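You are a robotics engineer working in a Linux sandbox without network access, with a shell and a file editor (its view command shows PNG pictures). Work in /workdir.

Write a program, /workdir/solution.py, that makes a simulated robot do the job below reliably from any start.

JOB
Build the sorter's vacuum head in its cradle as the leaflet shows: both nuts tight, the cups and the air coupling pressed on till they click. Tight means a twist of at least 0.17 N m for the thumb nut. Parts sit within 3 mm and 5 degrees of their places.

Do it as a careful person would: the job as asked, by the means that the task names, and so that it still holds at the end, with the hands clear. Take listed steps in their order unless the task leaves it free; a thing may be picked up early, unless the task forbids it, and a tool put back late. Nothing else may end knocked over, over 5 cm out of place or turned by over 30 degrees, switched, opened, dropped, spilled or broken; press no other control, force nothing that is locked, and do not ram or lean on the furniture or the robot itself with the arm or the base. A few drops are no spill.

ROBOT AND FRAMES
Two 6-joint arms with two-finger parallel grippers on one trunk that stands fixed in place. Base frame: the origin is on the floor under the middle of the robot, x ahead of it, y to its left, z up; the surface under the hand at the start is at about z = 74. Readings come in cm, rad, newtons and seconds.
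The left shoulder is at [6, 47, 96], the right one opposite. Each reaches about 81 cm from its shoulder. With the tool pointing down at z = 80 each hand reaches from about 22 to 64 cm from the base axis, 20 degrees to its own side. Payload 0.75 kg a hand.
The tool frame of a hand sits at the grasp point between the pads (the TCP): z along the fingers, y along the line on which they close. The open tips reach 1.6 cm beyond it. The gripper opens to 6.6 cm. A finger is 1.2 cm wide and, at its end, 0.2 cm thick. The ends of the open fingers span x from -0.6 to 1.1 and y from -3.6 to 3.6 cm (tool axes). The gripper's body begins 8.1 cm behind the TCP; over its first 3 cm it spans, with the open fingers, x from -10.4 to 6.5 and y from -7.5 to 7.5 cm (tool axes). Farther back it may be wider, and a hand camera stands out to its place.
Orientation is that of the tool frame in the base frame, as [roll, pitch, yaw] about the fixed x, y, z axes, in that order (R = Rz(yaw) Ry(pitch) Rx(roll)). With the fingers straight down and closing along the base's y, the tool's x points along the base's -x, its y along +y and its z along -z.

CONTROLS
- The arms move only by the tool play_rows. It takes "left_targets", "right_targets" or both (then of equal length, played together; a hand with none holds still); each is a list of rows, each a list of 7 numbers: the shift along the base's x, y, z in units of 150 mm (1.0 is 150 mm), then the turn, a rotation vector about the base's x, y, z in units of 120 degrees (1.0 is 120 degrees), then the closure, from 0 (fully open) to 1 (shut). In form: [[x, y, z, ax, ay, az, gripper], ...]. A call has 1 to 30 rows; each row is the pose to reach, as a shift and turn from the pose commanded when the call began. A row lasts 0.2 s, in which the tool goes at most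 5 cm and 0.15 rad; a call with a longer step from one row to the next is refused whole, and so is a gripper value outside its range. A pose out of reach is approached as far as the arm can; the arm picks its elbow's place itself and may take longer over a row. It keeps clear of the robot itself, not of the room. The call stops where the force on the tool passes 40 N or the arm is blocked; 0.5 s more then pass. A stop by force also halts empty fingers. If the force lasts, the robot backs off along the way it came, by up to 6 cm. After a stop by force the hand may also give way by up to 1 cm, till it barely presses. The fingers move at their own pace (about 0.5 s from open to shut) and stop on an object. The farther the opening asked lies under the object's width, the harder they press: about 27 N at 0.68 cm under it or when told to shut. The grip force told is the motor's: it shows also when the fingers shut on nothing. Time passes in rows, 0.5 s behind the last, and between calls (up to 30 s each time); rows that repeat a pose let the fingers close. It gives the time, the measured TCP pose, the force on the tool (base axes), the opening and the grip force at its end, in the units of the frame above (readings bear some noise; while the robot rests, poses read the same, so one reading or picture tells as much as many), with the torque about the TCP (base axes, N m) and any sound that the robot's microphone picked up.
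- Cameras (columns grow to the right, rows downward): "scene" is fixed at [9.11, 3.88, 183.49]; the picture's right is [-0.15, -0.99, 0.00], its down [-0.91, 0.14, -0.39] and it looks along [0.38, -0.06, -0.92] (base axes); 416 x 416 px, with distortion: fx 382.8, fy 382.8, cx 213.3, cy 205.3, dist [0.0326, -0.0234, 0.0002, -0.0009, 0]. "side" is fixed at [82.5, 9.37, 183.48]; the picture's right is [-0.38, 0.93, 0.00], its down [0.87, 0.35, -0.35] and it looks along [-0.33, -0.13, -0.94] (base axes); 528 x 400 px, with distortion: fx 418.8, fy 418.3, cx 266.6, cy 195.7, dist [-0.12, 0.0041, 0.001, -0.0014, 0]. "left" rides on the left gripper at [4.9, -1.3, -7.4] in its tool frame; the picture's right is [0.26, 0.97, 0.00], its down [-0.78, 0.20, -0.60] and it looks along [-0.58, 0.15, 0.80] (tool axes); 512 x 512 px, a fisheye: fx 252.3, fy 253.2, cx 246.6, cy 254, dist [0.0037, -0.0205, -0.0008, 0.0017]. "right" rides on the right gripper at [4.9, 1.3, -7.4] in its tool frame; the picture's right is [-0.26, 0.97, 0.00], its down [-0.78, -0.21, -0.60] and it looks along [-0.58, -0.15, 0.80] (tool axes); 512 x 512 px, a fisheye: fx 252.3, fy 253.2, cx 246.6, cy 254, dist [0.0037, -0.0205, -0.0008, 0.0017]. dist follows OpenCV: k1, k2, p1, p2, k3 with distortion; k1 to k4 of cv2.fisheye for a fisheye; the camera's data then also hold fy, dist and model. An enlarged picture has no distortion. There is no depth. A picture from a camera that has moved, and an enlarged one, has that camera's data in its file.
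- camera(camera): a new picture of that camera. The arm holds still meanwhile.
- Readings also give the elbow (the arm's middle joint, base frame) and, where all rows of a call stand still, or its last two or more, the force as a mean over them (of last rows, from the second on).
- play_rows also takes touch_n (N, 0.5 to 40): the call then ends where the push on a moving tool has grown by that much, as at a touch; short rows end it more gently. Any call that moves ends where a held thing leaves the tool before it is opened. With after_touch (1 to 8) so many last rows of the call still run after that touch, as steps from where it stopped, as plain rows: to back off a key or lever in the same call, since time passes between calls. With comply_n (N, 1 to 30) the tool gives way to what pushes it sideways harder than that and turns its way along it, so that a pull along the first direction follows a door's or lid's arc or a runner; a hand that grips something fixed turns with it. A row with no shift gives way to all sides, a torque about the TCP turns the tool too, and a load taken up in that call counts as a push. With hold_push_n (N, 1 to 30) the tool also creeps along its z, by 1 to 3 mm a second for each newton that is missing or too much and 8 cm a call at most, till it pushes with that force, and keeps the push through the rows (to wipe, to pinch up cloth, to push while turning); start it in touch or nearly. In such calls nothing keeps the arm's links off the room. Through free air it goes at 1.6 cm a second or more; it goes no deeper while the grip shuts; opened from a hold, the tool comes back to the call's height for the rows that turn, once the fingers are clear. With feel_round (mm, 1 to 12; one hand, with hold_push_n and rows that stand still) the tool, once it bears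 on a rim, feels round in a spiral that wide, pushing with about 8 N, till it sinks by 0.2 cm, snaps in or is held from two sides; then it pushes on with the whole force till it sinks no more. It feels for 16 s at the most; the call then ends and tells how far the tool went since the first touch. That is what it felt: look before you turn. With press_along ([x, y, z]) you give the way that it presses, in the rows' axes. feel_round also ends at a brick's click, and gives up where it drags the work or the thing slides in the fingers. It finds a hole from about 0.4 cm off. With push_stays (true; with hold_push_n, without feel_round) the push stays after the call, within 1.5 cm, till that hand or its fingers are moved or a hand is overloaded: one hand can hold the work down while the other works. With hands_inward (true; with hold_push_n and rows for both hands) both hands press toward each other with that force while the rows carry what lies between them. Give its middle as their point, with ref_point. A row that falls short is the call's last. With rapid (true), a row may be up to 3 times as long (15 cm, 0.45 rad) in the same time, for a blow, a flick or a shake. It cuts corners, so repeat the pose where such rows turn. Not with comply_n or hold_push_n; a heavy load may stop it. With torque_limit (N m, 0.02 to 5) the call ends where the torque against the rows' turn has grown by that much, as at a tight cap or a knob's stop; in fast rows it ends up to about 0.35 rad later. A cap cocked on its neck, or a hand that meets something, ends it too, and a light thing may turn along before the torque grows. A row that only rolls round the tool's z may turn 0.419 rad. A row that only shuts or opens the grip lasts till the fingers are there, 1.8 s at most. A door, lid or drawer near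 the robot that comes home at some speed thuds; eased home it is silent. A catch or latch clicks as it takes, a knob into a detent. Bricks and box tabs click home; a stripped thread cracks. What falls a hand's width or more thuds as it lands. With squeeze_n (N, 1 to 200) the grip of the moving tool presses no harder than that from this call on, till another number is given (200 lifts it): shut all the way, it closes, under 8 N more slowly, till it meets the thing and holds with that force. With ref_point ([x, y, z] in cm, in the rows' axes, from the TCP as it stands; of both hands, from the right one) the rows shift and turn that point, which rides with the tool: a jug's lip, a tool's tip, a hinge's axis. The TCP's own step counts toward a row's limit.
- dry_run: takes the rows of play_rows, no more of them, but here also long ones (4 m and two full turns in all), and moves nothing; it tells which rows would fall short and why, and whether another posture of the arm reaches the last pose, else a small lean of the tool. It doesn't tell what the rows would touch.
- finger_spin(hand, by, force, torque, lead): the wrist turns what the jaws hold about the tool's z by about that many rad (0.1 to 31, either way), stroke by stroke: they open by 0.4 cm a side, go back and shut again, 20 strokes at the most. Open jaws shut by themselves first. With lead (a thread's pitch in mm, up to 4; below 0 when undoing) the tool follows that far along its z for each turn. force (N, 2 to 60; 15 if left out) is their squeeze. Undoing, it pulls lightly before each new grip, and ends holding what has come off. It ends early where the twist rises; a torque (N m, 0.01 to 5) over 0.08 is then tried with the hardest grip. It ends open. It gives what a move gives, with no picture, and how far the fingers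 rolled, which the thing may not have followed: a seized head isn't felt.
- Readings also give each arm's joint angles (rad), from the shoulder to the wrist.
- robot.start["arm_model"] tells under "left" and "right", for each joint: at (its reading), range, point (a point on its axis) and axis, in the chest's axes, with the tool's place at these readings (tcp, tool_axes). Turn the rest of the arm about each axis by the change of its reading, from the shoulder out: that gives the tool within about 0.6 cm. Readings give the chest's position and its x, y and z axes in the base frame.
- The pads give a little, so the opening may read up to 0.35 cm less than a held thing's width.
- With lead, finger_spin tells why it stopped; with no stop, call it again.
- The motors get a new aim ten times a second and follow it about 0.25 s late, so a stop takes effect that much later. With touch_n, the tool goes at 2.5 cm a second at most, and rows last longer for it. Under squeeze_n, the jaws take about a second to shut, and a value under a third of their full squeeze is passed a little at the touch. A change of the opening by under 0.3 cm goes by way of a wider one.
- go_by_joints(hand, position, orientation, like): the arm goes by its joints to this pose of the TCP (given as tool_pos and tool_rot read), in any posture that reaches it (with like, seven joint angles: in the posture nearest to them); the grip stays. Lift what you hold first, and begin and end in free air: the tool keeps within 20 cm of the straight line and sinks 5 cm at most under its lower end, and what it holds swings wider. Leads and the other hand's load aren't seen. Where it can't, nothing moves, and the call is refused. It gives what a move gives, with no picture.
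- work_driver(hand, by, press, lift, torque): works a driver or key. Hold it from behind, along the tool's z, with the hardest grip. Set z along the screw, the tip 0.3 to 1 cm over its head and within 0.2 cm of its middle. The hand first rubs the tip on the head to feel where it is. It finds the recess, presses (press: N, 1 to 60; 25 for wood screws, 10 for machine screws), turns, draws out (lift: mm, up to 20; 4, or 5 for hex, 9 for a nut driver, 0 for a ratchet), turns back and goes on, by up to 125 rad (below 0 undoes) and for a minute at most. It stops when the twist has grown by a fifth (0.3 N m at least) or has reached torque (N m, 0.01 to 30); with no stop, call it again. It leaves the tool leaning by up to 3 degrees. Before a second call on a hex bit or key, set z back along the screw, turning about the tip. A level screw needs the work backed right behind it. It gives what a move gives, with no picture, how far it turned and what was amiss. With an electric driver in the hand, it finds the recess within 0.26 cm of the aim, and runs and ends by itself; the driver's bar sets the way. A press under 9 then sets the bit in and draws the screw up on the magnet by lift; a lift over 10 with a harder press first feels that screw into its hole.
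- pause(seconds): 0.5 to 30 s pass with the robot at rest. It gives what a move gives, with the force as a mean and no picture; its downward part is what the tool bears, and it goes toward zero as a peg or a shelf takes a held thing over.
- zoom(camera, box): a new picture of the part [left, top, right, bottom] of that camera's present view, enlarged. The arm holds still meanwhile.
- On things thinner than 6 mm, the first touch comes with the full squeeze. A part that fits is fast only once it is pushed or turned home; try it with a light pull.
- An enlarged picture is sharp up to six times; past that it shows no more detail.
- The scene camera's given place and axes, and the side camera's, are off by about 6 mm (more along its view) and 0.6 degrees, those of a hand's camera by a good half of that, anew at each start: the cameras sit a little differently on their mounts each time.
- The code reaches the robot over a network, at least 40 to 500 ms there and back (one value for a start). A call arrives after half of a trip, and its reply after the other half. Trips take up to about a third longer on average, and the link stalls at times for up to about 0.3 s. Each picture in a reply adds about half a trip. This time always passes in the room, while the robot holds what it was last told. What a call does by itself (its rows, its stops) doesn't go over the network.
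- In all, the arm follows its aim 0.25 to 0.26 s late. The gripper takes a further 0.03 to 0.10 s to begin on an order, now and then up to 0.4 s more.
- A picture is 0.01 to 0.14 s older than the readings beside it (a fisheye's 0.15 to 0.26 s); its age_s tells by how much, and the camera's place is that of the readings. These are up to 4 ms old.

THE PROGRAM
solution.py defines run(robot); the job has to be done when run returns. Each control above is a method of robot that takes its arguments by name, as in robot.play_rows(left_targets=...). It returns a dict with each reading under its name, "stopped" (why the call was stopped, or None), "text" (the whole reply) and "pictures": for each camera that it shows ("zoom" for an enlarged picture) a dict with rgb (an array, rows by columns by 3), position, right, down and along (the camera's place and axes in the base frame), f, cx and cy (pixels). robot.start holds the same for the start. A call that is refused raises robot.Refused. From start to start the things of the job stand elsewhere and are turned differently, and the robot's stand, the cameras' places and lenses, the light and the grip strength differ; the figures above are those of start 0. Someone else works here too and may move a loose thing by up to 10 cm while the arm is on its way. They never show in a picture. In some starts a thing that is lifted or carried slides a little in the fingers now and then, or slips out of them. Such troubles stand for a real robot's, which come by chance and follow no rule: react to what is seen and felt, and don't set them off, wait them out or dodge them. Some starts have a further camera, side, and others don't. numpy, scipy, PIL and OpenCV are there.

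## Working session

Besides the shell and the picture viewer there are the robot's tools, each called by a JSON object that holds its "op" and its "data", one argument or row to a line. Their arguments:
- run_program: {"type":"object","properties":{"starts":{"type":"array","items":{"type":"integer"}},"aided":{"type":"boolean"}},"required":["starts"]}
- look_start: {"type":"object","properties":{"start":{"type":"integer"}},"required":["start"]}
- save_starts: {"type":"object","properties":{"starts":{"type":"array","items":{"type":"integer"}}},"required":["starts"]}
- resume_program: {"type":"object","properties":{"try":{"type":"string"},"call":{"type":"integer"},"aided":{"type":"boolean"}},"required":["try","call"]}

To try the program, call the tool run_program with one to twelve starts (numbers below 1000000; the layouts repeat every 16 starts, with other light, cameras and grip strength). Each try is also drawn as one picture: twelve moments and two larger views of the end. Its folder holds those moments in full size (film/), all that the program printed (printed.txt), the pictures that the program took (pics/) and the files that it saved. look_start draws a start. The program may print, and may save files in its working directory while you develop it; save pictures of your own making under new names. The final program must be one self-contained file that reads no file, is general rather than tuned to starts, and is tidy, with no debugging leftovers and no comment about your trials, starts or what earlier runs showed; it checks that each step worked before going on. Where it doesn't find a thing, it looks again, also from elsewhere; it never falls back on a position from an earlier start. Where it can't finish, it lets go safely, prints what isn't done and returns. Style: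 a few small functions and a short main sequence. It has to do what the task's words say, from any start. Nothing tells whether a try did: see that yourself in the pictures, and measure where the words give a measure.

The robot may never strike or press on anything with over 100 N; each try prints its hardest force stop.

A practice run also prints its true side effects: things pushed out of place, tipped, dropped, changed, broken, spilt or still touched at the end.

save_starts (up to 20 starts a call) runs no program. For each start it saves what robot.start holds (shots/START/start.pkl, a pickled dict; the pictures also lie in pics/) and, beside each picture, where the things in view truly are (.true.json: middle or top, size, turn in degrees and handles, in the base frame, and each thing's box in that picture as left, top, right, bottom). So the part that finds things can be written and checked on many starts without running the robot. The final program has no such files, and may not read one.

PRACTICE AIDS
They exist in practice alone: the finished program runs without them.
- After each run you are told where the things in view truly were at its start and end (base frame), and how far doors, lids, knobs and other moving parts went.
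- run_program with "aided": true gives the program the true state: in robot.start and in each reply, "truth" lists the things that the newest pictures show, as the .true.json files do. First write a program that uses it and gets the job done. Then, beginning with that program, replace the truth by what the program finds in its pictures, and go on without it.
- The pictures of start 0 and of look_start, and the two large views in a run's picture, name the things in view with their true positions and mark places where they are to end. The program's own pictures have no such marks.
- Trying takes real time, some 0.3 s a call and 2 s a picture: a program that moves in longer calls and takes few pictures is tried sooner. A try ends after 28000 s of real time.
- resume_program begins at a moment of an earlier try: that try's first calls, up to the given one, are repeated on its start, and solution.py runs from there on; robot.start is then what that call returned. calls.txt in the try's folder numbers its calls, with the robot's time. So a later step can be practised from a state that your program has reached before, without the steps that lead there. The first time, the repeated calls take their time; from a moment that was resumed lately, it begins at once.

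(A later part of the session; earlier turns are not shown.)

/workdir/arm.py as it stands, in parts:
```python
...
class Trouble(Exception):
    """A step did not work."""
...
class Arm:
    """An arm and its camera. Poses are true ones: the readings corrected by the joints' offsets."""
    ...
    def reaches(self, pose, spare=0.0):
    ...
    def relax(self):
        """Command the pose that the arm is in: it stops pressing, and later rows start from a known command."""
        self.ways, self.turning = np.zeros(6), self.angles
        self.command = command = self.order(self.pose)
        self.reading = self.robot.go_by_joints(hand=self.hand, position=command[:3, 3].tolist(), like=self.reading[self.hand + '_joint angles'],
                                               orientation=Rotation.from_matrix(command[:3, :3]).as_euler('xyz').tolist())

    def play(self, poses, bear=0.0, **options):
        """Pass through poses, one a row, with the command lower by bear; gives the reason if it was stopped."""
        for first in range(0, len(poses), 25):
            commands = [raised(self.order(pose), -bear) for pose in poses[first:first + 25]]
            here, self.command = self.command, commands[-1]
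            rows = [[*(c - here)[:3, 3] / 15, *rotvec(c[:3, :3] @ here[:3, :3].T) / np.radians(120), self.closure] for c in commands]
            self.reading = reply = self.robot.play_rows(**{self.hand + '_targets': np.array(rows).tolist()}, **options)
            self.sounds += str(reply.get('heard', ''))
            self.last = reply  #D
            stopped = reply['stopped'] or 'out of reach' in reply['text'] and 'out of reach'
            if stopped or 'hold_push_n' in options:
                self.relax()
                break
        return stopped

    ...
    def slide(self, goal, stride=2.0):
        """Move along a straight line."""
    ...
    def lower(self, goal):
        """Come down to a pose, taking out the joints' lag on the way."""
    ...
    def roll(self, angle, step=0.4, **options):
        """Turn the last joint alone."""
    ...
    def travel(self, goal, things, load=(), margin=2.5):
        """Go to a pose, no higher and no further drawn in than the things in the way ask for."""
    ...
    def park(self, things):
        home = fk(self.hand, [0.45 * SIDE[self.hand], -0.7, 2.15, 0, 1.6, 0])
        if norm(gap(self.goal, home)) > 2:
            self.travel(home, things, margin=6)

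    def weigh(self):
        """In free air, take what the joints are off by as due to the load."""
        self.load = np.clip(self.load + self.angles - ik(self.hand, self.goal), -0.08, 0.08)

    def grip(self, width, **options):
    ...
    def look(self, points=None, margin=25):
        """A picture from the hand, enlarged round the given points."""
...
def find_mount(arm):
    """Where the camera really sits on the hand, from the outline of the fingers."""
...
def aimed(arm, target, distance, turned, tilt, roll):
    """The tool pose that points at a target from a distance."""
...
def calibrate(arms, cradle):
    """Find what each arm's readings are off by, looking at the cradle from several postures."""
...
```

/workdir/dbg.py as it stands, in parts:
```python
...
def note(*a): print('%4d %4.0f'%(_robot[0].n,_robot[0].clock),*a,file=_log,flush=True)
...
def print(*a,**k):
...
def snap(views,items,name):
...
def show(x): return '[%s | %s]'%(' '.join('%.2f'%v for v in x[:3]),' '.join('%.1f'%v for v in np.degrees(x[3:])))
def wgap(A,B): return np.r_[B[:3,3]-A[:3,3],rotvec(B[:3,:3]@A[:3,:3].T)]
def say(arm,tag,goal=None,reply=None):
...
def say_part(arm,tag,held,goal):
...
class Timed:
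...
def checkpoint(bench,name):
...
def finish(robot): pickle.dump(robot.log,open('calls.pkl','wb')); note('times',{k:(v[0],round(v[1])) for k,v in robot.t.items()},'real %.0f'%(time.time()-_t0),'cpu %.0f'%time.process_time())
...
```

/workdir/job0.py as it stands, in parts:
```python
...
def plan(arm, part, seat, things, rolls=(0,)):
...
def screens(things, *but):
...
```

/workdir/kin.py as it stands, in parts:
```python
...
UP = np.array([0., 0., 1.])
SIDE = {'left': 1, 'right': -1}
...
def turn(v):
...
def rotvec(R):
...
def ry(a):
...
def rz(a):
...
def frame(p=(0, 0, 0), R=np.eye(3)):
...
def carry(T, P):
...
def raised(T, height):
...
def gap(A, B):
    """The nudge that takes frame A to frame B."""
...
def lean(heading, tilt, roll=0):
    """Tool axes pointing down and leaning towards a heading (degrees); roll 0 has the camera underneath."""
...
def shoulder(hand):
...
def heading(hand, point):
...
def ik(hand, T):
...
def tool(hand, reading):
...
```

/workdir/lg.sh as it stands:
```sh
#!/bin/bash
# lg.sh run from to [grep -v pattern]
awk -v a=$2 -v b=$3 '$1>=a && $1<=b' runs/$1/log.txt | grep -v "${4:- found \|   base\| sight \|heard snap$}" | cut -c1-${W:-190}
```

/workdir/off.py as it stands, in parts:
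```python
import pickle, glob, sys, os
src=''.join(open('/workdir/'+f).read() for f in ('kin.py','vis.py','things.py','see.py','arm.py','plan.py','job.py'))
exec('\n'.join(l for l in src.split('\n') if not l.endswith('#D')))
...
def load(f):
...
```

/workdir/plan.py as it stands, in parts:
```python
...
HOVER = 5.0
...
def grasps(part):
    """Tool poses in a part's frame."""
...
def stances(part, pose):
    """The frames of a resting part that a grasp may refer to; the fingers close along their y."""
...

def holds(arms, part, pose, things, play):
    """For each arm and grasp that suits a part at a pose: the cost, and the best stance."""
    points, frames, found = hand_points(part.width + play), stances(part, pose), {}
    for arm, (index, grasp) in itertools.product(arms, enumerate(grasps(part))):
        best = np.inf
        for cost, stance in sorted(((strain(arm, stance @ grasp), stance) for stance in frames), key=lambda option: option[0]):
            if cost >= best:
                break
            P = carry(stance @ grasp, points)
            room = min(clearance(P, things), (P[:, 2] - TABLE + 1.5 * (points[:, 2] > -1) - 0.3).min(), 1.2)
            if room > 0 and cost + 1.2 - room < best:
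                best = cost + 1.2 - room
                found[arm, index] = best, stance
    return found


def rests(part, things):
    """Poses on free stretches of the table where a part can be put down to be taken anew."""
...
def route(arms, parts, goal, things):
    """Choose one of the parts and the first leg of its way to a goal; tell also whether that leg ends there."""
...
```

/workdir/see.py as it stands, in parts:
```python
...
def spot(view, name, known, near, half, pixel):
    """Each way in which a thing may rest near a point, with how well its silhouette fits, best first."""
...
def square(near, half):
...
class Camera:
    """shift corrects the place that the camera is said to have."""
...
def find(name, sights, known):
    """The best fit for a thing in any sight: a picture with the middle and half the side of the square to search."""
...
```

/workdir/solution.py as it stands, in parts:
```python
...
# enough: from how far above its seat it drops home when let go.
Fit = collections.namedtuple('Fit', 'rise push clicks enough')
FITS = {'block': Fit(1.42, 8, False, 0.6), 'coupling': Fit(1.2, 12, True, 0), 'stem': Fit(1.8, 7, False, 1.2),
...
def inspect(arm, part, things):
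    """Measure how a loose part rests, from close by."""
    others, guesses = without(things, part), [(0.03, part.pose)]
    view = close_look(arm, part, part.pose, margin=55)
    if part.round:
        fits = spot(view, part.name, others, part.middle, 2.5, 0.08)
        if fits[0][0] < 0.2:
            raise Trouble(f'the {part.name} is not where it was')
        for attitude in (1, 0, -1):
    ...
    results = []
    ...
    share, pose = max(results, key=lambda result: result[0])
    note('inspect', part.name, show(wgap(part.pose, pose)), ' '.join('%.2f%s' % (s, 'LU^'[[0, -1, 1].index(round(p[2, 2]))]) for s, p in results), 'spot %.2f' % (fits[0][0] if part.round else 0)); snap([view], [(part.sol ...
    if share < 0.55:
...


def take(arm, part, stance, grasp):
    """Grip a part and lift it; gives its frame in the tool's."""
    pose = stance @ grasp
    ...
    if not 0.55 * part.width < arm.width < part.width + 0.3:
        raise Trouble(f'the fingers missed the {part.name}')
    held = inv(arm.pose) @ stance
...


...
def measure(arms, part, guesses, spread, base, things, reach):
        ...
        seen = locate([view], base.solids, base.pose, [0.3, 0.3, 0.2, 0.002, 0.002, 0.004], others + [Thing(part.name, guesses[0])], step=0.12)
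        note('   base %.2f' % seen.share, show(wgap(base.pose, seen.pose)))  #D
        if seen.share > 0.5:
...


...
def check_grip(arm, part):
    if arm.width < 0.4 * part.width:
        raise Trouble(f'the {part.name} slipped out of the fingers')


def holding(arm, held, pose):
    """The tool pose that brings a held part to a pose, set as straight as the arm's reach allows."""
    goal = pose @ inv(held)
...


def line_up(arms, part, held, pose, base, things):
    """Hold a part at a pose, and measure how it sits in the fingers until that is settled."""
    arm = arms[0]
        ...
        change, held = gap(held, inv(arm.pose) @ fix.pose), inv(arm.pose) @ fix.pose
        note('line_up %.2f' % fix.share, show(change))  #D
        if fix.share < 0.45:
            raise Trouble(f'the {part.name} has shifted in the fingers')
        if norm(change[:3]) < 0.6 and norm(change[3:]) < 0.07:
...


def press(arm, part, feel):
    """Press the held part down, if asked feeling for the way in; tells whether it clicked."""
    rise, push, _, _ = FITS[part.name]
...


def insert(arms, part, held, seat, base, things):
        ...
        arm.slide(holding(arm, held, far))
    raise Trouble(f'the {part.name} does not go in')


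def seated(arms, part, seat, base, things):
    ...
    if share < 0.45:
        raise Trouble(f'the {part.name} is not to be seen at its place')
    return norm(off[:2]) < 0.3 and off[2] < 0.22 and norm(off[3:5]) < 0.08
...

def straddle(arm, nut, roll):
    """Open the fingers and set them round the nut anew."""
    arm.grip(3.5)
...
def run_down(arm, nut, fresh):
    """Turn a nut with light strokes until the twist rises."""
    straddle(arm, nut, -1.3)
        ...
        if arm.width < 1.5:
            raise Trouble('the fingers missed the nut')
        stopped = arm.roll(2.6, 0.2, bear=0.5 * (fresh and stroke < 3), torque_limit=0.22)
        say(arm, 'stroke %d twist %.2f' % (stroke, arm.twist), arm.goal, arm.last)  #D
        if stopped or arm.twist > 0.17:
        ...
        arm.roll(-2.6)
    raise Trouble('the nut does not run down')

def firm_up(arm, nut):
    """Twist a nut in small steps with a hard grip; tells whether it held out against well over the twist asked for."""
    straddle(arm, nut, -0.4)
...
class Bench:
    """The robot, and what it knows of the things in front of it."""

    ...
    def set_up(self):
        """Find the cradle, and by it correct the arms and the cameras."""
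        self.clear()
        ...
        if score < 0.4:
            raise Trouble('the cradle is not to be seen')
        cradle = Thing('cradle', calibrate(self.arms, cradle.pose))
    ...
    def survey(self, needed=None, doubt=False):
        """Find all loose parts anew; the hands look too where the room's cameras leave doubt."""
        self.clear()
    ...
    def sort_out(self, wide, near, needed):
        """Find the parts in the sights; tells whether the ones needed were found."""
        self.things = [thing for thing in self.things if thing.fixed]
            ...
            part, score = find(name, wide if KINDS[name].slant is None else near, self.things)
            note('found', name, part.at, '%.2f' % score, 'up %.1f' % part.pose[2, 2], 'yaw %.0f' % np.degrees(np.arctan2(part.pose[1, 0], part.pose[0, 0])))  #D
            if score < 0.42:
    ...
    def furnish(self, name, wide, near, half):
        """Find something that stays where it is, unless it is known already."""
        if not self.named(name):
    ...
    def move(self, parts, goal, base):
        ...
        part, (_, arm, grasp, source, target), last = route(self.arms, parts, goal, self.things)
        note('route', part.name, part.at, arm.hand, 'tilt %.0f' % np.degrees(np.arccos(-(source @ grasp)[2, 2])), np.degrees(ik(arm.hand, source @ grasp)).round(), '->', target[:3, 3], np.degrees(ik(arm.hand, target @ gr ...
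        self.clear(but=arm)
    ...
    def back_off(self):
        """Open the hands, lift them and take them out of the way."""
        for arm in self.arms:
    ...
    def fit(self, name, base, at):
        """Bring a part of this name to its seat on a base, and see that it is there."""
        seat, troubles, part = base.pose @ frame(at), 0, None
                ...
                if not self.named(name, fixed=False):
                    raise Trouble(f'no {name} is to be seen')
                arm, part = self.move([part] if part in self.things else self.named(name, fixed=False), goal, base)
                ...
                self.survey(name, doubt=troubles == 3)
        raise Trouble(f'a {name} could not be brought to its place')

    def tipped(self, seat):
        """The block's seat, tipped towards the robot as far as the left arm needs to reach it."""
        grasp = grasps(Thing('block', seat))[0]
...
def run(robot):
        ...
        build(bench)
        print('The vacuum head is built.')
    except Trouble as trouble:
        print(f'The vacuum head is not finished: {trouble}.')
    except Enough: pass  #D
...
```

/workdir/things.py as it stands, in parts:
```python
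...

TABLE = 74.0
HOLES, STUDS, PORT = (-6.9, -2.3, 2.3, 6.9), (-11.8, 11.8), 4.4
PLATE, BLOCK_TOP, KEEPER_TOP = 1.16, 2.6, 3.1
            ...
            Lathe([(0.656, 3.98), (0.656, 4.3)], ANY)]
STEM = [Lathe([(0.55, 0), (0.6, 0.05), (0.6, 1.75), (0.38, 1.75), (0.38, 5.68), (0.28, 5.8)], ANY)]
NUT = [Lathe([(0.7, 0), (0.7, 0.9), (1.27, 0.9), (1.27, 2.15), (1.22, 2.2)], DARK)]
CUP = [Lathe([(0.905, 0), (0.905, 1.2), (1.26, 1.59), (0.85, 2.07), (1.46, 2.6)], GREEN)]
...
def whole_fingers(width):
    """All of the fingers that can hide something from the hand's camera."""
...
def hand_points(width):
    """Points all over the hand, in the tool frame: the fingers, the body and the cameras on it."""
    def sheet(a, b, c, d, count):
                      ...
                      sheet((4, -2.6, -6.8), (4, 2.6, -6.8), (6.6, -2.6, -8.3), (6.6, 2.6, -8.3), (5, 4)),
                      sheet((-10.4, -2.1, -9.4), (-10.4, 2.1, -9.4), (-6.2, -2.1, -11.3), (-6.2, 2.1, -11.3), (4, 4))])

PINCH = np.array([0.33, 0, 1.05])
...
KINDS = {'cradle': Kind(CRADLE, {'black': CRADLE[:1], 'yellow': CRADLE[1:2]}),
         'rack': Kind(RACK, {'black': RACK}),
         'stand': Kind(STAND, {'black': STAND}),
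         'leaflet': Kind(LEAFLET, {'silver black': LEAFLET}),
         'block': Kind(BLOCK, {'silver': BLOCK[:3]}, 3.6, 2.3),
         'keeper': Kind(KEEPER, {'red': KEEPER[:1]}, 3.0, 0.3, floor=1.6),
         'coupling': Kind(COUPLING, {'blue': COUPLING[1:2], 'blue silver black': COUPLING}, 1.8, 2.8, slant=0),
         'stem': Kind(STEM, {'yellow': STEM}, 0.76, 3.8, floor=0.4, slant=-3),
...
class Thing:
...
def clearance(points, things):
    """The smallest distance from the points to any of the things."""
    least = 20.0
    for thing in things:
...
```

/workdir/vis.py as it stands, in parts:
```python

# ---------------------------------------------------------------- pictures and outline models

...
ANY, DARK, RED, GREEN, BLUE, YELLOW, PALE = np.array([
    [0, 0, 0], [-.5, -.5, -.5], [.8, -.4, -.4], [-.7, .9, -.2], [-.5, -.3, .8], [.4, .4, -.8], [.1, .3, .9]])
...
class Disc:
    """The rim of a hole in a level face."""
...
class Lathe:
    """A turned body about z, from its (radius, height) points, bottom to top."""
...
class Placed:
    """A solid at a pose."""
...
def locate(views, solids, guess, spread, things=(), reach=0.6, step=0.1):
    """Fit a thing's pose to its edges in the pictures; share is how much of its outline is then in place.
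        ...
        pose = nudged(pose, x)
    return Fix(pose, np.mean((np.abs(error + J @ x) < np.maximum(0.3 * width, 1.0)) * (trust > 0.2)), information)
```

View /tmp/m.png

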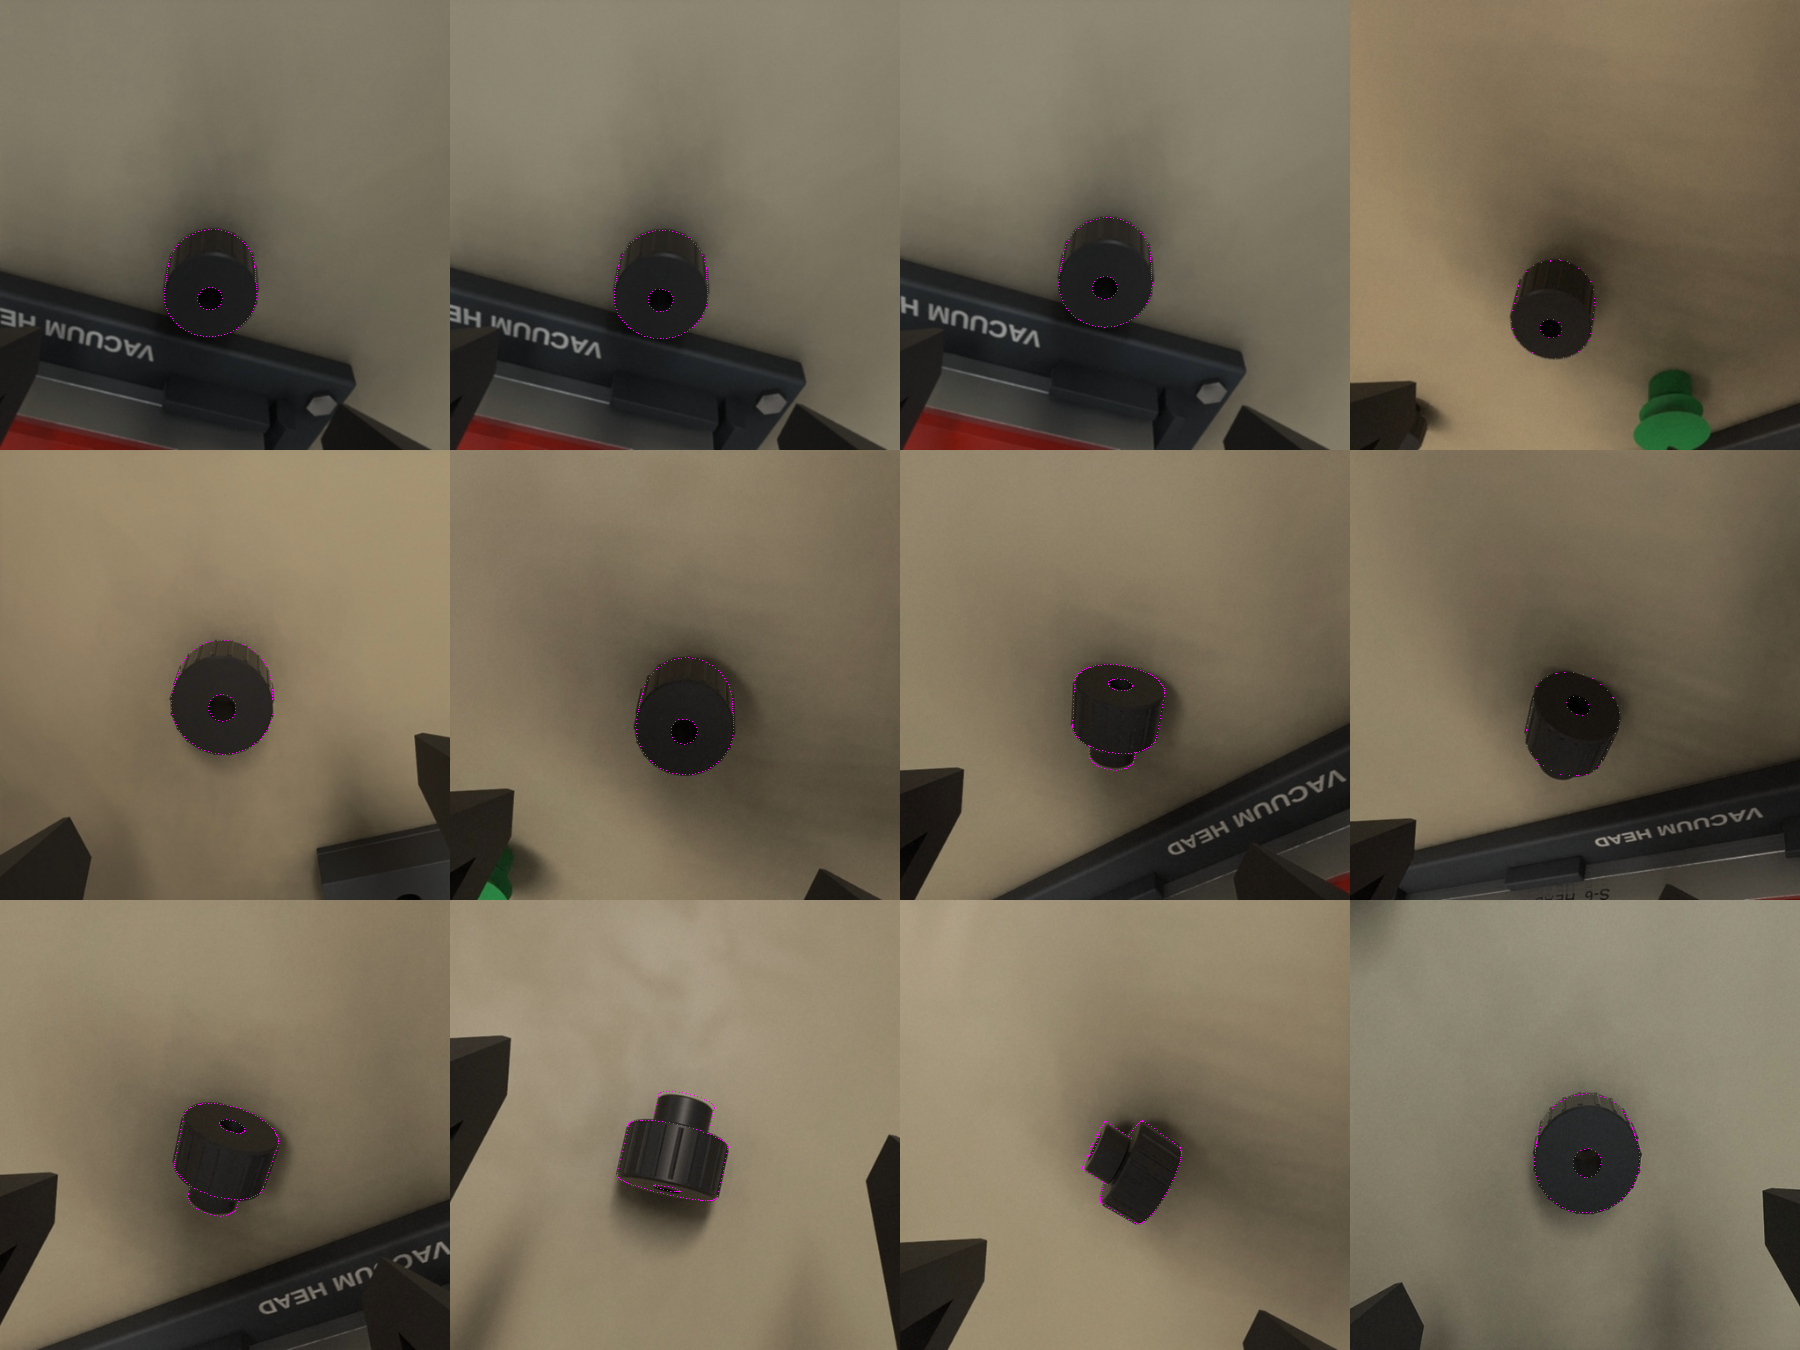

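```bash
cd /workdir && W=175 ./lg.sh 029_start2 276 470 | head -40
```

```text
 279  478 inspect nut [-0.43 -0.19 -0.03 | -0.0 -0.0 0.0] 0.67^ 0.64^ 0.29L 0.28L 0.26U spot 0.88
 283  483 down r [-0.10 -0.01 -0.07 | 0.1 0.2 -0.2] F [ 3 -1  3] w 3.87 
 284  484 shut r [-0.09 -0.02 -0.11 | 0.1 0.1 -0.2] F [ 2 -1  7] w 2.39 
 288  493 put r [-0.28 0.03 0.09 | 0.1 0.2 0.2] F [-1 -2  8] w 2.39 
 292  498 route nut [39.  0. 74.] left tilt 15 [-54.  49.  72.  -2.  45.   7.] -> [57.02 11.72 78.81] [-34.  55.  50.  -2.  61.   7.] True 1.8
 297  513 inspect nut [-0.07 0.36 0.03 | 0.0 -0.0 -0.0] 0.77^ 0.73^ 0.20L 0.22L 0.13U spot 0.90
 301  518 down l [-0.08 -0.09 0.20 | -0.1 0.2 -0.1] F [-1 -2  3] w 3.9 
 302  519 shut l [-0.05 -0.13 0.16 | -0.3 -0.0 -0.1] F [ 1 -1  6] w 2.21 
 308  531 line_up 0.36 [-0.09 0.06 -0.12 | 0.6 -1.1 -0.0]
 311  536 !! the left arm did not get there: out of reach
 316  542 !! the left arm did not get there: stopped in row 5 (left hand): the force on the tool passed its limit at 40 N (the readings are from after the stop); the commanded
 338  556 route nut [48.9  4.  74. ] left tilt 15 [-45.  56.  58.  -2.  52.   6.] -> [57.02 11.72 78.81] [-34.  55.  50.  -2.  61.   7.] True 1.8
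 341  569 inspect nut [0.56 -0.81 1.26 | -103.1 39.1 103.1] 0.26^ 0.23^ 0.60L 0.23L 0.23U spot 0.84
 341  569 route nut [49.46  3.19 75.26] left tilt 35 [-46.  46.  85.  11.  14. -15.] -> [57.02 11.72 78.81] [-19.  63.  50. -59.  70. -75.] True 3.0
 343  571 inspect nut [-0.08 0.15 -0.01 | -0.0 -0.0 -0.2] 0.75L 0.31^ 0.72L 0.64L 0.30U spot 0.89
 343  571 route nut [49.38  3.34 75.25] left tilt 10 [-45.  58.  53.   1.  59.  -4.] -> [40.78 27.67 75.27] [-24.  35.  99.  -8.  53. 146.] False 4.6
 345  578 inspect nut [0.04 -0.10 0.01 | 0.1 0.1 0.6] 0.59L 0.29^ 0.54L 0.19L 0.24U spot 0.86
 349  583 down l [-0.22 0.23 -0.31 | 0.4 0.5 0.0] F [-5  6  1] w 3.9 
 350  584 shut l [-0.20 0.20 -0.32 | 0.3 0.5 0.3] F [-8  7  3] w 2.21 
 354  593 put l [-0.02 0.06 -0.03 | -0.2 -0.3 -0.3] F [ 1 -2  5] w 2.21 
 358  598 route nut [40.78 27.67 75.27] left tilt 40 [-17.  54.  72. -20.  89. -25.] -> [57.02 11.72 78.81] [-20.  62.  49. -54.  70. 100.] True 2.6
 361  606 inspect nut [0.04 -0.02 0.00 | 0.0 -0.0 -0.9] 0.47L 0.37^ 0.13L 0.33L 0.18U spot 0.86
 361  606 !! the nut is not where it was
 380  612 route nut [42.1 27.8 74. ] left tilt 15 [-24.  27. 117. -21.  26.  54.] -> [57.02 11.72 78.81] [-34.  55.  50.  -2.  61.   7.] True 1.9
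 382  622 inspect nut [-1.41 0.06 1.27 | -10.3 89.6 10.2] 0.25^ 0.31^ 0.48L 0.29L 0.23U spot 0.81
 382  622 !! the nut is not where it was
 383  626 !! The vacuum head is not finished: a nut could not be brought to its place.
 383  626 times {'go_by_joints': (23, 23), 'play_rows': (225, 506), 'zoom': (107, 87), 'camera': (28, 35)} real 713 cpu 63
```

```bash
cd /workdir && python - <<'EOF'
def sub(f, pairs):
    s=open(f).read()
    for a,b in pairs:
        assert s.count(a)==1,(f,a,s.count(a))
        s=s.replace(a,b)
    open(f,'w').write(s)
sub('things.py',[
("TABLE = 74.0\n","TABLE, WALL = 74.0, 63.5\n"),
("(0.28, 5.8)], ANY)]","(0.28, 5.8)], YELLOW)]"),
("NUT = [Lathe([(0.7, 0), (0.7, 0.9), (1.27, 0.9), (1.27, 2.15), (1.22, 2.2)], DARK)]",
 "NUT = [Lathe([(0.68, 0), (0.68, 0.9), (1.27, 0.9), (1.27, 2.15), (1.22, 2.2)], DARK),\n       Disc((0, 0, 0), 0.33, DARK), Disc((0, 0, 2.2), 0.33, DARK)]"),
('''the fingers, the body and the cameras on it."""''','''the fingers, the body, the cameras on it and the wrist."""'''),
("(-6.2, 2.1, -11.3), (4, 4))])","(-6.2, 2.1, -11.3), (4, 4)),\n                      sheet((-4, -4, -22), (-4, 4, -22), (4, -4, -22), (4, 4, -22), (2, 2))])"),
('''to any of the things."""
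    least = 20.0''','''to any of the things, or to the walls at the table's ends."""
    least = min(20.0, WALL - np.abs(points[:, 1]).max())'''),
])
sub('vis.py',[("np.maximum(0.3 * width, 1.0)","np.maximum(0.6 * width, 1.0)")])
sub('arm.py',[
("[0.45 * SIDE[self.hand], -0.7","[0.3 * SIDE[self.hand], -0.7"),
('''    def weigh(self):
        """In free air, take what the joints are off by as due to the load."""
        self.load = np.clip(self.load + self.angles - ik(self.hand, self.goal), -0.08, 0.08)''',
'''    def weigh(self, share=1.0):
        """In free air, take what the joints are off by as due to the load."""
        self.load = np.clip(self.load + share * (self.angles - ik(self.hand, self.goal)), -0.08, 0.08)'''),
('''        self.reading = self.robot.go_by_joints(hand=self.hand, position=command[:3, 3].tolist(), like=self.reading[self.hand + '_joint angles'],
                                               orientation=Rotation.from_matrix(command[:3, :3]).as_euler('xyz').tolist())
''','''        try:
            self.reading = self.robot.go_by_joints(
                hand=self.hand, position=command[:3, 3].tolist(), like=self.reading[self.hand + '_joint angles'],
                orientation=Rotation.from_matrix(command[:3, :3]).as_euler('xyz').tolist())
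        except self.robot.Refused:
            note('relax refused')  #D
            self.command = tool(self.hand, self.reading)
'''),
('''            self.reading = reply = self.robot.play_rows(**{self.hand + '_targets': np.array(rows).tolist()}, **options)
''','''            try:
                self.reading = reply = self.robot.play_rows(**{self.hand + '_targets': np.array(rows).tolist()}, **options)
            except self.robot.Refused as refusal:
                self.relax()
                raise Trouble(f'a move of the {self.hand} arm was refused: {refusal}')
'''),
])
EOF
grep -h heard runs/029*/log.txt | awk '{$1="";$2="";print}' | sort | uniq -c
cat > job.py <<'EOF'


# ---------------------------------------------------------------- handling a part

# rise: how far above its seat a part first meets it; push: in newtons; clicks: whether it snaps home;
# enough: from how far above its seat it drops home when let go.
Fit = collections.namedtuple('Fit', 'rise push clicks enough')
FITS = {'block': Fit(1.42, 8, False, 0.6), 'coupling': Fit(1.2, 12, True, 0), 'stem': Fit(1.8, 7, False, 1.2),
        'keeper': Fit(4.0, 6, False, 2.8), 'nut': Fit(1.1, 6, False, 0.5), 'cup': Fit(1.2, 14, True, 0)}
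THREAD = 0.6


def without(things, *those):
    return [thing for thing in things if thing not in those]


def inspect(arm, part, things):
    """Measure how a loose part rests, from close by."""
    others, guesses = without(things, part), [(0.03, part.pose)]
    view = arm.look(carry(part.pose, part.points) if part.round else None, 55)
    if part.round:
        fits = spot(view, part.name, others, part.middle, 2.5, 0.08)
        if fits[0][0] < 0.2:
            raise Trouble(f'the {part.name} is not where it was')
        for attitude in (1, 0, -1):
            guesses += [(0.5 * (score - fits[0][0]), pose) for score, pose in fits if round(pose[2, 2]) == attitude][:2]
    results = []
    for bonus, guess in guesses:
        up = guess[2, :3] ** 2
        pose, share, _ = locate([view], part.solids, guess, [*(0.7 - 0.67 * up), *(0.004 + 0.1 * up)], others, 0.8)
        results.append((share + bonus, pose))
    share, pose = max(results, key=lambda result: result[0])
    note('inspect', part.name, show(wgap(part.pose, pose)), ' '.join('%.2f%s' % (s, 'LU^'[[0, -1, 1].index(round(p[2, 2]))]) for s, p in results), 'spot %.2f' % (fits[0][0] if part.round else 0)); snap([view], [(part.solids, pose)], 'inspect')  #D
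    if share < 0.5:
        raise Trouble(f'the {part.name} is not where it was')
    part.pose = pose


def take(arm, part, stance, grasp):
    """Grip a part and lift it; gives its frame in the tool's."""
    pose = stance @ grasp
    pose = raised(pose, max(0, TABLE + 0.05 - carry(pose, hand_points(0))[:, 2].min()))
    arm.grip(part.width + 1.4, squeeze_n=200)
    arm.slide(raised(pose, HOVER))
    arm.lower(pose)
    say(arm, 'down', pose)  #D
    arm.grip(0)
    say(arm, 'shut', pose)  #D
    if not 0.55 * part.width < arm.width < part.width + 0.3:
        raise Trouble(f'the fingers missed the {part.name}')
    held = inv(arm.pose) @ stance
    held[1, 3] = 0
    arm.slide(raised(pose, HOVER + 1))
    arm.weigh()
    return held


def check_grip(arm, part):
    if arm.width < 0.4 * part.width:
        raise Trouble(f'the {part.name} slipped out of the fingers')


def bring(arm, part, held, pose, things):
    arm.travel(pose @ inv(held), without(things, part), carry(held, part.points))
    check_grip(arm, part)


def let_go(arm, part):
    arm.load[:] = 0
    arm.relax()
    arm.grip(max(arm.width, part.width) + 0.8)
    arm.slide(raised(arm.goal, HOVER))
    arm.grip(6.6)


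def put_down(arm, part, held, pose, things):
    bring(arm, part, held, raised(pose, HOVER), things)
    arm.lower(raised(pose, -0.1) @ inv(held))
    say(arm, 'put', pose @ inv(held))  #D
    part.pose = pose
    let_go(arm, part)


def lay_aside(arm, part, held, things):
    """Put a held part down on a free stretch of the table."""
    others = without(things, part)
    options = [hold for pose in rests(part, others) for hold in holds([arm], part, pose, others, 1.0, [inv(held)]).values()]
    if options:
        put_down(arm, part, held, min(options, key=lambda option: option[0])[1], things)


# ---------------------------------------------------------------- fitting a part, under the eyes of both hands

def watch(arm, seat, things):
    """Bring a hand to where its camera sees a seat from the side."""
    towards = heading(arm.hand, seat[:3, 3])
    arm.travel(frame(seat[:3, 3] + rz(np.radians(towards)) @ [-17, 0, 10.5], lean(towards, 20)), things)


def stereo(arms, part, seat, things):
    """Both hands' pictures of a part and its seat, their places corrected by what is built so far."""
    built = [thing for thing in things if thing.fixed and thing.name in FITS and thing is not part] or things[:1]
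    solids = [Placed(solid, inv(seat) @ thing.pose) for thing in built for solid in thing.solids]
    around = np.vstack([carry(part.pose, part.points), carry(seat, list(itertools.product((-2, 2), (-2, 2), (-2, 2))))])
    views = [arm.look(around if part.round else None, 15) for arm in arms]
    for view, other in zip(views, arms[::-1]):
        view.screens.append((whole_fingers(other.width), other.pose))
        seen = locate([view], solids, seat, [0.15] * 3 + [0.002] * 3, [part], 0.5, 0.12)
        note('   base %.2f' % seen.share, show(wgap(seat, seen.pose)))  #D
        if seen.share > 0.4:
            view.move(seat @ inv(seen.pose))
    _built[:] = solids, seat  #D
    return views, built


def best_fix(views, part, guesses, spread, things, reach):
    fix = max((locate(views, part.solids, guess, spread, things, reach) for guess in guesses), key=lambda fix: fix.share)
    snap(views, [(part.solids, fix.pose), tuple(_built)], 'measure')  #D
    return fix


def holding(arm, held, pose):
    """The tool pose that brings a held part to a pose, set as straight as the arm's reach allows."""
    goal = pose @ inv(held)
    swing = rotvec(arm.goal[:3, :3] @ goal[:3, :3].T)
    poses = [frame(pose[:3, 3], turn(part * swing) @ pose[:3, :3]) @ inv(held) for part in np.linspace(0, 1, 11)]
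    return next((pose for pose in poses if arm.reaches(pose) and arm.reaches(raised(pose, -1.5))), poses[-1])


def line_up(arms, part, held, pose, seat, things):
    """Hold a part at a pose, and measure how it sits in the fingers until that is settled."""
    arm = arms[0]
    slip = [0.4, 0.15, 0.4, 0.03, 0.12, 0.005] if part.round else [0.5, 0.15, 0.3, 0.03, 0.1, 0.015]
    for _ in range(3):
        check_grip(arm, part)
        part.pose = arm.pose @ held
        views, built = stereo(arms, part, seat, things)
        fix = best_fix(views, part, [part.pose], slip, built, 0.8)
        if fix.share < 0.6:
            shifts = [frame(PINCH + [x, 0, z], ry(a)) @ frame(-PINCH) for x, z in ((0, 0), (0, 0.8), (-0.8, 0), (0.8, 0))
                      for a in np.arange(-2, 3) * (0.25 if part.round else 0.1)]
            fix = best_fix(views, part, [arm.pose @ shift @ held for shift in shifts], slip, built, 0.6)
        change, held = gap(held, inv(arm.pose) @ fix.pose), inv(arm.pose) @ fix.pose
        note('line_up %.2f' % fix.share, show(change))  #D
        if fix.share < 0.4:
            raise Trouble(f'the {part.name} has shifted in the fingers')
        if norm(change[:3]) < 0.6 and norm(change[3:]) < 0.07:
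            break
        arm.slide(holding(arm, held, pose))
    return held


def press(arm, part, feel):
    """Press the held part down, if asked feeling for the way in; tells whether it clicked."""
    rise, push, _, _ = FITS[part.name]
    arm.sounds = ''
    arm.ways = np.clip((ik(arm.hand, raised(arm.goal, -1)) - ik(arm.hand, arm.goal)) / 0.005, -1, 1)
    arm.turning = ik(arm.hand, arm.goal)
    if feel:
        arm.play([arm.goal] * 3, hold_push_n=push, press_along=[0, 0, -1], feel_round=3)
    else:
        arm.play([arm.goal] * int(6 + 3 * rise), hold_push_n=push, press_along=[0, 0, -1])
    check_grip(arm, part)
    return 'snap' in arm.sounds or 'click' in arm.sounds


def insert(arms, part, held, seat, things):
    """Bring a held part into its seat. It comes down on a slant, so that no joint stands still in its friction,
    and a little short, since pressing makes the arm reach out."""
    arm, (rise, _, clicks, enough) = arms[0], FITS[part.name]
    outward = rz(np.radians(heading(arm.hand, seat[:3, 3])))
    far, near, rim = (frame(outward @ [-0.1 - 0.4 * up, 0.35 * SIDE[arm.hand] * up, up + rise + 0.2]) @ seat for up in (3, 1.3, 0))
    bring(arm, part, held, far, things)
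    watch(arms[1], seat, without(things, part))
    for attempt in range(6):
        held = line_up(arms, part, held, far, seat, things)
        arm.slide(holding(arm, held, near), stride=1.0)
        arm.weigh()
        arm.slide(holding(arm, held, rim), stride=1.0)
        say_part(arm, 'near', held, raised(seat, rise + 0.2))  #D
        clicked = press(arm, part, feel=(attempt + clicks) % 2)
        say_part(arm, 'pressed', held, seat)  #D
        height = (arm.pose @ held - seat)[2, 3]
        if clicked if clicks else height < enough:
            part.pose = seat
            return
        arm.slide(raised(arm.goal, rise + 1 - height))
        arm.slide(holding(arm, held, far))
    raise Trouble(f'the {part.name} does not go in')


def find_at_seat(arms, part, seat, things):
    """Measure a part that sits in or on its seat; tells whether it is there."""
    part.pose = raised(seat, 0.3)
    views, built = stereo(arms, part, seat, things)
    guesses = [raised(seat, z) for z in np.arange(0, FITS[part.name].rise + 0.8, 0.5)]
    part.pose, share, _ = best_fix(views, part, guesses, [0.2, 0.2, 0.3, 0.04, 0.04, 0.005], built, 0.35)
    note('seated', part.name, '%.2f' % share, show(gap(seat, part.pose)))  #D
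    return share > 0.45


def sits(part, seat, above=0.0):
    off = gap(seat, part.pose)
    return norm(off[:2]) < 0.3 and off[2] < above + 0.22 and norm(off[3:5]) < 0.08


# ---------------------------------------------------------------- turning a nut

def nut_hold(arm, seat, roll):
    """The tool pose that rolls about a nut's middle, as upright as the arm can be without stretching fully."""
    at = seat[:3, 3] + 1.95 * UP
    poses = [frame(at, lean(heading(arm.hand, at), tilt) @ rz(roll)) @ frame(-0.9 * UP) for tilt in range(6, 16)]
    return next((pose for pose in poses if arm.reaches(pose, 0.02) and ik(arm.hand, pose)[2] > 0.62), poses[-1])


def straddle(arm, seat, roll):
    """Open the fingers and set them round the nut anew."""
    arm.grip(3.5)
    arm.slide(raised(arm.goal, max(0, (nut_hold(arm, seat, roll) - arm.goal)[2, 3] + 2)))
    arm.roll(roll - ik(arm.hand, arm.goal)[5])
    arm.slide(raised(nut_hold(arm, seat, roll), 2))
    arm.lower(nut_hold(arm, seat, roll))
    arm.ways[:5] = 0
    say(arm, 'straddle', arm.goal)  #D


def run_down(arm, seat):
    """Turn a nut with light strokes until the twist rises."""
    straddle(arm, seat, -1.3)
    for stroke in range(30):
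        arm.grip(0, squeeze_n=10)
        if arm.width < 1.5:
            raise Trouble('the fingers missed the nut')
        stopped = arm.roll(2.6, 0.2, torque_limit=0.22)
        say(arm, 'stroke %d twist %.2f' % (stroke, arm.twist), arm.goal, arm.last)  #D
        if stopped or arm.twist > 0.17:
            return
        arm.grip(3.5)
        arm.weigh([0.5] * 5 + [0])
        arm.roll(-2.6)
    raise Trouble('the nut does not run down')


def firm_up(arm, seat):
    """Twist a nut in small steps with a hard grip; tells whether it held out against well over the twist asked for."""
    straddle(arm, seat, -0.4)
    arm.grip(0, squeeze_n=24)
    twists = []
    while len(twists) < 6 or len(twists) < 16 and max(twists[-3:]) > 0.25:
        if arm.roll(0.05) or arm.width < 1.5:
            break
        twists.append(arm.twist)
        if np.sum(np.greater(twists, 0.3)) >= 4:
            break
    note('firm', np.round(twists, 2))  #D
    arm.relax()
    return np.sum(np.greater(twists, 0.3)) >= 4


def tighten(arm, nut, seat, things):
    arm.travel(raised(nut_hold(arm, seat, -1.3), 2.5), without(things, nut))
    for _ in range(5):
        run_down(arm, seat)
        if firm_up(arm, seat):
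            return let_go(arm, nut)
    raise Trouble('the nut does not get tight')


# ---------------------------------------------------------------- the work bench

LOOSE = ['keeper', 'block', 'coupling'] + 4 * ['stem'] + 4 * ['cup'] + 2 * ['nut']


class Bench:
    """The robot, and what it knows of the things in front of it."""

    def __init__(self, robot):
        self.arms, self.things = [Arm(robot, hand) for hand in SIDE], []
        self.cameras = [Camera(robot, name) for name in ('scene', 'side') if name in robot.start['pictures']]

    def named(self, name, fixed=True):
        return [thing for thing in self.things if thing.name == name and thing.fixed == fixed]

    def clear(self, but=None):
        for arm in without(self.arms, but):
            arm.park(self.things)

    def room_sights(self):
        wide = [(camera.look(), np.array([55, 0]), 45) for camera in self.cameras]
        return wide, [(camera.look(square(near, 16), 6), np.array(near), 16)
                      for camera in self.cameras for near in itertools.product((38, 70), (-48, -16, 16, 48))]

    def hand_sights(self):
        sights = []
        for arm in self.arms:
            for x, y in ((38, 40), (62, 36), (50, 16), (36, 8)):
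                near = np.array([x, y * SIDE[arm.hand], TABLE])
                arm.travel(aimed(arm, near, 26, 0, 15, 0), self.things, margin=6)
                sights.append((arm.look(), near, 20))
            arm.park(self.things)
        return sights

    def set_up(self):
        """Find the cradle, and by it correct the arms and the cameras."""
        self.clear()
        for arm in self.arms:
            find_mount(arm)
        fits = [find('cradle', [(camera.look(), np.array([55, 0]), 45)], []) for camera in self.cameras]
        cradle, score = max(fits, key=lambda fit: fit[1])
        if score < 0.5:
            cradle, score = find('cradle', self.hand_sights(), [])
        if score < 0.4:
            raise Trouble('the cradle is not to be seen')
        cradle = Thing('cradle', calibrate(self.arms, cradle.pose))
        for camera, (seen, score) in zip(self.cameras, fits):
            camera.shift = (cradle.at - seen.at) * (score > 0.5)
        note('cradle', cradle.at, [c.shift for c in self.cameras], [np.degrees(a.offsets).round(1) for a in self.arms])  #D
        cradle.fixed, self.things = True, [cradle]
        self.survey()
        return cradle

    def survey(self, needed=None, doubt=False):
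        """Find all loose parts anew; the hands look too where the room's cameras leave doubt."""
        self.clear()
        wide, near = self.room_sights()
        if not self.sort_out(wide, near, needed) or doubt:
            sights = self.hand_sights()
            self.sort_out(wide + sights, near + sights, needed)

    def sort_out(self, wide, near, needed):
        """Find the parts in the sights; tells whether the ones needed were found."""
        self.things = [thing for thing in self.things if thing.fixed]
        wanted, missing = collections.Counter(LOOSE) - collections.Counter(thing.name for thing in self.things), set()
        self.furnish('leaflet', wide, carry(self.things[0].pose, (0, 25, 0)), 16)
        for name in wanted.elements():
            part, score = find(name, wide if KINDS[name].slant is None else near, self.things)
            note('found', name, part.at, '%.2f' % score, 'up %.1f' % part.pose[2, 2], 'yaw %.0f' % np.degrees(np.arctan2(part.pose[1, 0], part.pose[0, 0])))  #D
            if score < 0.42:
                missing.add(name)
                continue
            self.things.append(part)
            if name == 'keeper' and not self.named('stand'):
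                self.things.append(Thing('stand', part.pose))
                self.things[-1].fixed = True
            if name == 'stem':
                self.furnish('rack', wide, part.at, 12)
        return needed not in missing if needed else not missing

    def furnish(self, name, wide, near, half):
        """Find something that stays where it is, unless it is known already."""
        if not self.named(name):
            thing, score = find(name, [(view, near, half) for view, _, _ in wide], self.things)
            note('furnish', name, thing.at, '%.2f' % score)  #D
            thing.fixed = True
            if score > 0.45:
                self.things.append(thing)

    def back_off(self):
        """Open the hands, lift them and take them out of the way."""
        for arm in sorted(self.arms, key=lambda arm: arm.closure):
            for _ in range(3):
                try:
                    arm.load[:] = 0
                    if arm.closure:
                        arm.grip(min(arm.width + 1, 6.6), squeeze_n=200)
                        arm.slide(raised(arm.goal, 4))
                        arm.grip(6.6)
                    arm.park(self.things)
                    break
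                except Trouble as trouble:
                    print(trouble)

    def tipped(self, seat):
        """The block's seat, tipped towards the robot as far as the left arm needs to reach it."""
        grasp = grasps(Thing('block', seat))[0]
        poses = [seat @ frame((0, -1.8, 0), turn([a, 0, 0])) @ frame((0, 1.8, 0)) for a in np.radians(np.arange(11))]
        return next((pose for pose in poses if self.arms[0].reaches(pose @ grasp, 0.01)), poses[-1])

    def move(self, parts, seat):
        """Take one of the parts a leg further towards its seat; gives the part, and whether it has got there."""
        goal = self.tipped(seat) if parts[0].name == 'block' else raised(seat, THREAD * (parts[0].name == 'nut'))
        part, (_, arm, grasp, source, target), last = route(self.arms, parts, goal, self.things)
        note('route', part.name, part.at, arm.hand, 'tilt %.0f' % np.degrees(np.arccos(-(source @ grasp)[2, 2])), np.degrees(ik(arm.hand, source @ grasp)).round(), '->', target[:3, 3], np.degrees(ik(arm.hand, target @ grasp)).round(), last, '%.1f' % _)  #D
        self.clear(but=arm)
        arm.travel(raised(source @ grasp, HOVER), self.things)
        inspect(arm, part, self.things)
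        stance = min(stances(part, part.pose), key=lambda stance: norm(gap(source, stance)[3:]))
        off = gap(source, stance)
        if norm(off[:3]) > 1.5 or norm(off[3:]) > 0.25 or not arm.reaches(stance @ grasp):
            return part, False
        held = take(arm, part, stance, grasp)
        if not last:
            put_down(arm, part, held, target, self.things)
            return part, False
        try:
            insert([arm, *without(self.arms, arm)], part, held, target, self.things)
        except Trouble:
            if arm.width > 0.4 * part.width:
                self.clear(but=arm)
                arm.slide(raised(arm.goal, 3))
                lay_aside(arm, part, held, self.things)
            raise
        let_go(arm, part)
        return part, True

    def deliver(self, parts, seat):
        """Bring one of the parts to its seat."""
        for _ in range(8):
            part, there = self.move(parts, seat)
            if there and not find_at_seat(self.arms, part, seat, self.things):
                raise Trouble(f'the {part.name} is not to be seen at its place')
            if there and sits(part, seat, THREAD * (part.name == 'nut')):
                return part
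            parts = [part]
        raise Trouble(f'the {part.name} does not get to its place')

    def screw_down(self, nut, seat):
        arm = min(self.arms, key=lambda arm: norm(nut.at - shoulder(arm.hand)))
        watch(without(self.arms, arm)[0], seat, self.things)
        tighten(arm, nut, seat, self.things)
        if not (find_at_seat(self.arms, nut, seat, self.things) and sits(nut, seat)):
            raise Trouble('the nut is not down on the keeper')

    def recover(self, name, seat, doubt):
        """Look where things are after a trouble; gives the part that is at the seat, if there is one."""
        part = Thing(name, seat)
        for arm in self.arms:
            watch(arm, seat, self.things)
        if not find_at_seat(self.arms, part, seat, self.things):
            return self.survey(name, doubt)
        part.fixed = True
        self.things.append(part)
        self.survey()
        part.fixed = False
        return part

    def fit(self, name, base, at):
        """Bring a part of this name to its seat on a base, and see that it is there."""
        seat, part = base.pose @ frame(at), None
        for troubles in range(5):
            try:
                part = troubles and self.recover(name, seat, doubt=troubles > 2)
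                if not self.named(name, fixed=False):
                    raise Trouble(f'no {name} is to be seen')
                if not part or FITS[name].clicks or not sits(part, seat, THREAD * (name == 'nut')):
                    part = self.deliver([part] if part else self.named(name, fixed=False), seat)
                if name == 'nut':
                    self.screw_down(part, seat)
                part.pose, part.fixed = part.pose if name == 'block' else seat, True
                return part
            except Trouble as trouble:
                print(trouble)
                self.back_off()
        raise Trouble(f'a {name} could not be brought to its place')


def build(bench):
    cradle = bench.set_up()
    checkpoint(bench, 'setup')  #D
    block = bench.fit('block', cradle, (0, 0, PLATE))
    checkpoint(bench, 'block')  #D
    bench.fit('coupling', block, (0, PORT, 1.45))
    checkpoint(bench, 'coupling')  #D
    for x in HOLES:
        bench.fit('stem', block, (x, 0, 0.8))
        checkpoint(bench, 'stem')  #D
    bench.fit('keeper', block, (0, 0, BLOCK_TOP))
    checkpoint(bench, 'keeper')  #D
    for x in STUDS:
        bench.fit('nut', block, (x, 0, KEEPER_TOP))
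        checkpoint(bench, 'nut')  #D
    for x in HOLES:
        bench.fit('cup', block, (x, 0, 5.4))
        checkpoint(bench, 'cup')  #D


def run(robot):
    robot = Timed(robot)  #D
    bench = Bench(robot)
    try:
        build(bench)
        print('The vacuum head is built.')
    except Trouble as trouble:
        print(f'The vacuum head is not finished: {trouble}.')
    except Enough: pass  #D
    except Exception: import traceback; note(traceback.format_exc()); print('CRASH')  #D
    finally: finish(robot)  #D
    bench.back_off()
EOF
python - <<'EOF'
def sub(f, pairs):
    s=open(f).read()
    for a,b in pairs:
        assert s.count(a)==1,(f,a,s.count(a))
        s=s.replace(a,b)
    open(f,'w').write(s)
sub('/workdir/plan.py',[("def holds(arms, part, pose, things, play):","def holds(arms, part, pose, things, play, choice=None):"),("enumerate(grasps(part))):","enumerate(choice or grasps(part))):")])
sub('/workdir/dbg.py',[("_n=[0];","_built=[None,None]; _n=[0];")])
EOF
cat exp11.py | head -30; cat > sub.py <<'EOF'
def sub(f, *pairs):
    f='/workdir/'+f; s=open(f).read()
    for a,b in pairs:
        assert s.count(a)==1,(f,a,s.count(a))
        s=s.replace(a,b)
    open(f,'w').write(s)
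EOF
```

```text
      5   heard snap
      1   pressed r [0.11 0.04 -0.08 | 0.1 -0.4 0.1] F [-9 1 -2] w 1.65 went: [0.0, 0.0, -0.09] / heard: snap / stopped in row 3 (right): SANK
      1   pressed r [0.12 0.02 0.02 | -0.2 -0.2 0.3] F [ 3 1 -3] w 1.66 went: [0.05, 0.04, -0.08] / heard: snap / stopped in row 3 (right): SANK
      1   pressed r [0.26 -0.19 0.04 | 0.0 -0.1 0.1] F [3 0 0] w 1.66 went: [0.04, 0.04, -0.08] / heard: snap / stopped in row 3 (right): SANK
      1   pressed r [0.29 0.02 -0.14 | -0.2 -0.8 -0.3] F [-2 -1 -2] w 1.67 went: [0.13, 0.12, -0.09] / heard: snap / stopped in row 3 (right): SANK
      1   pressed r [0.39 -0.03 -0.01 | -0.6 -0.9 0.4] F [ 4 0 -2] w 1.63 went: [0.12, 0.13, -0.09] / heard: snap / stopped in row 3 (right): SANK

def polar(arm,seat,v): return rz(-np.radians(heading(arm.hand,seat[:3,3])))@v
def run(robot):
    robot=Timed(robot); s=robot.start
    key=min(STATES,key=lambda k:norm(np.array(pickle.load(open(k,'rb'))['arms'][1]['reading']['right_tool_pos'])-s['right_tool_pos']))
    b=restore(robot,key); note(key); arm=b.arms[1]; rng=np.random.default_rng(1)
    for y,tilt in ((6.9,50),(-2.3,35)):
        at=np.array([57,y,84.]); H=rz(np.radians(heading('right',at))); T=gripped(at,lean(heading('right',at),tilt)); held=inv(T)@frame(at-3.8*UP)
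        arm.travel(raised(T,4),b.things)
        for name,way,stride in (('vert',(0,0,1),1.0),('slant',(-0.4,0.35,1),1.0),('slow',(-0.4,0.35,1),0.25),('vslow',(0,0.35,1),0.25)):
            E=[];Q=[]
            for k in range(6):
                goal=frame(rng.normal(size=3)*0.2)@T; w=H@way
                arm.slide(frame(3*w)@goal); arm.slide(frame(1.3*w)@goal,stride); arm.weigh()
                goal=frame(rng.normal(size=3)*0.1)@goal
                arm.slide(goal,stride)
                E.append(H.T@((arm.pose@held)[:3,3]-(goal@held)[:3,3])); Q.append(1000*(arm.angles-ik('right',goal)))
            note(y,name,'mean',np.mean(E,0),'sd',np.std(E,0),'q mean',np.mean(Q,0).round(),'sd',np.std(Q,0).round(1))
    finish(robot)
STATES=['/workdir/runs/026_start0/state0094.pkl','/workdir/runs/026_start1/state0094.pkl','/workdir/runs/026_start2/state0092.pkl']
```

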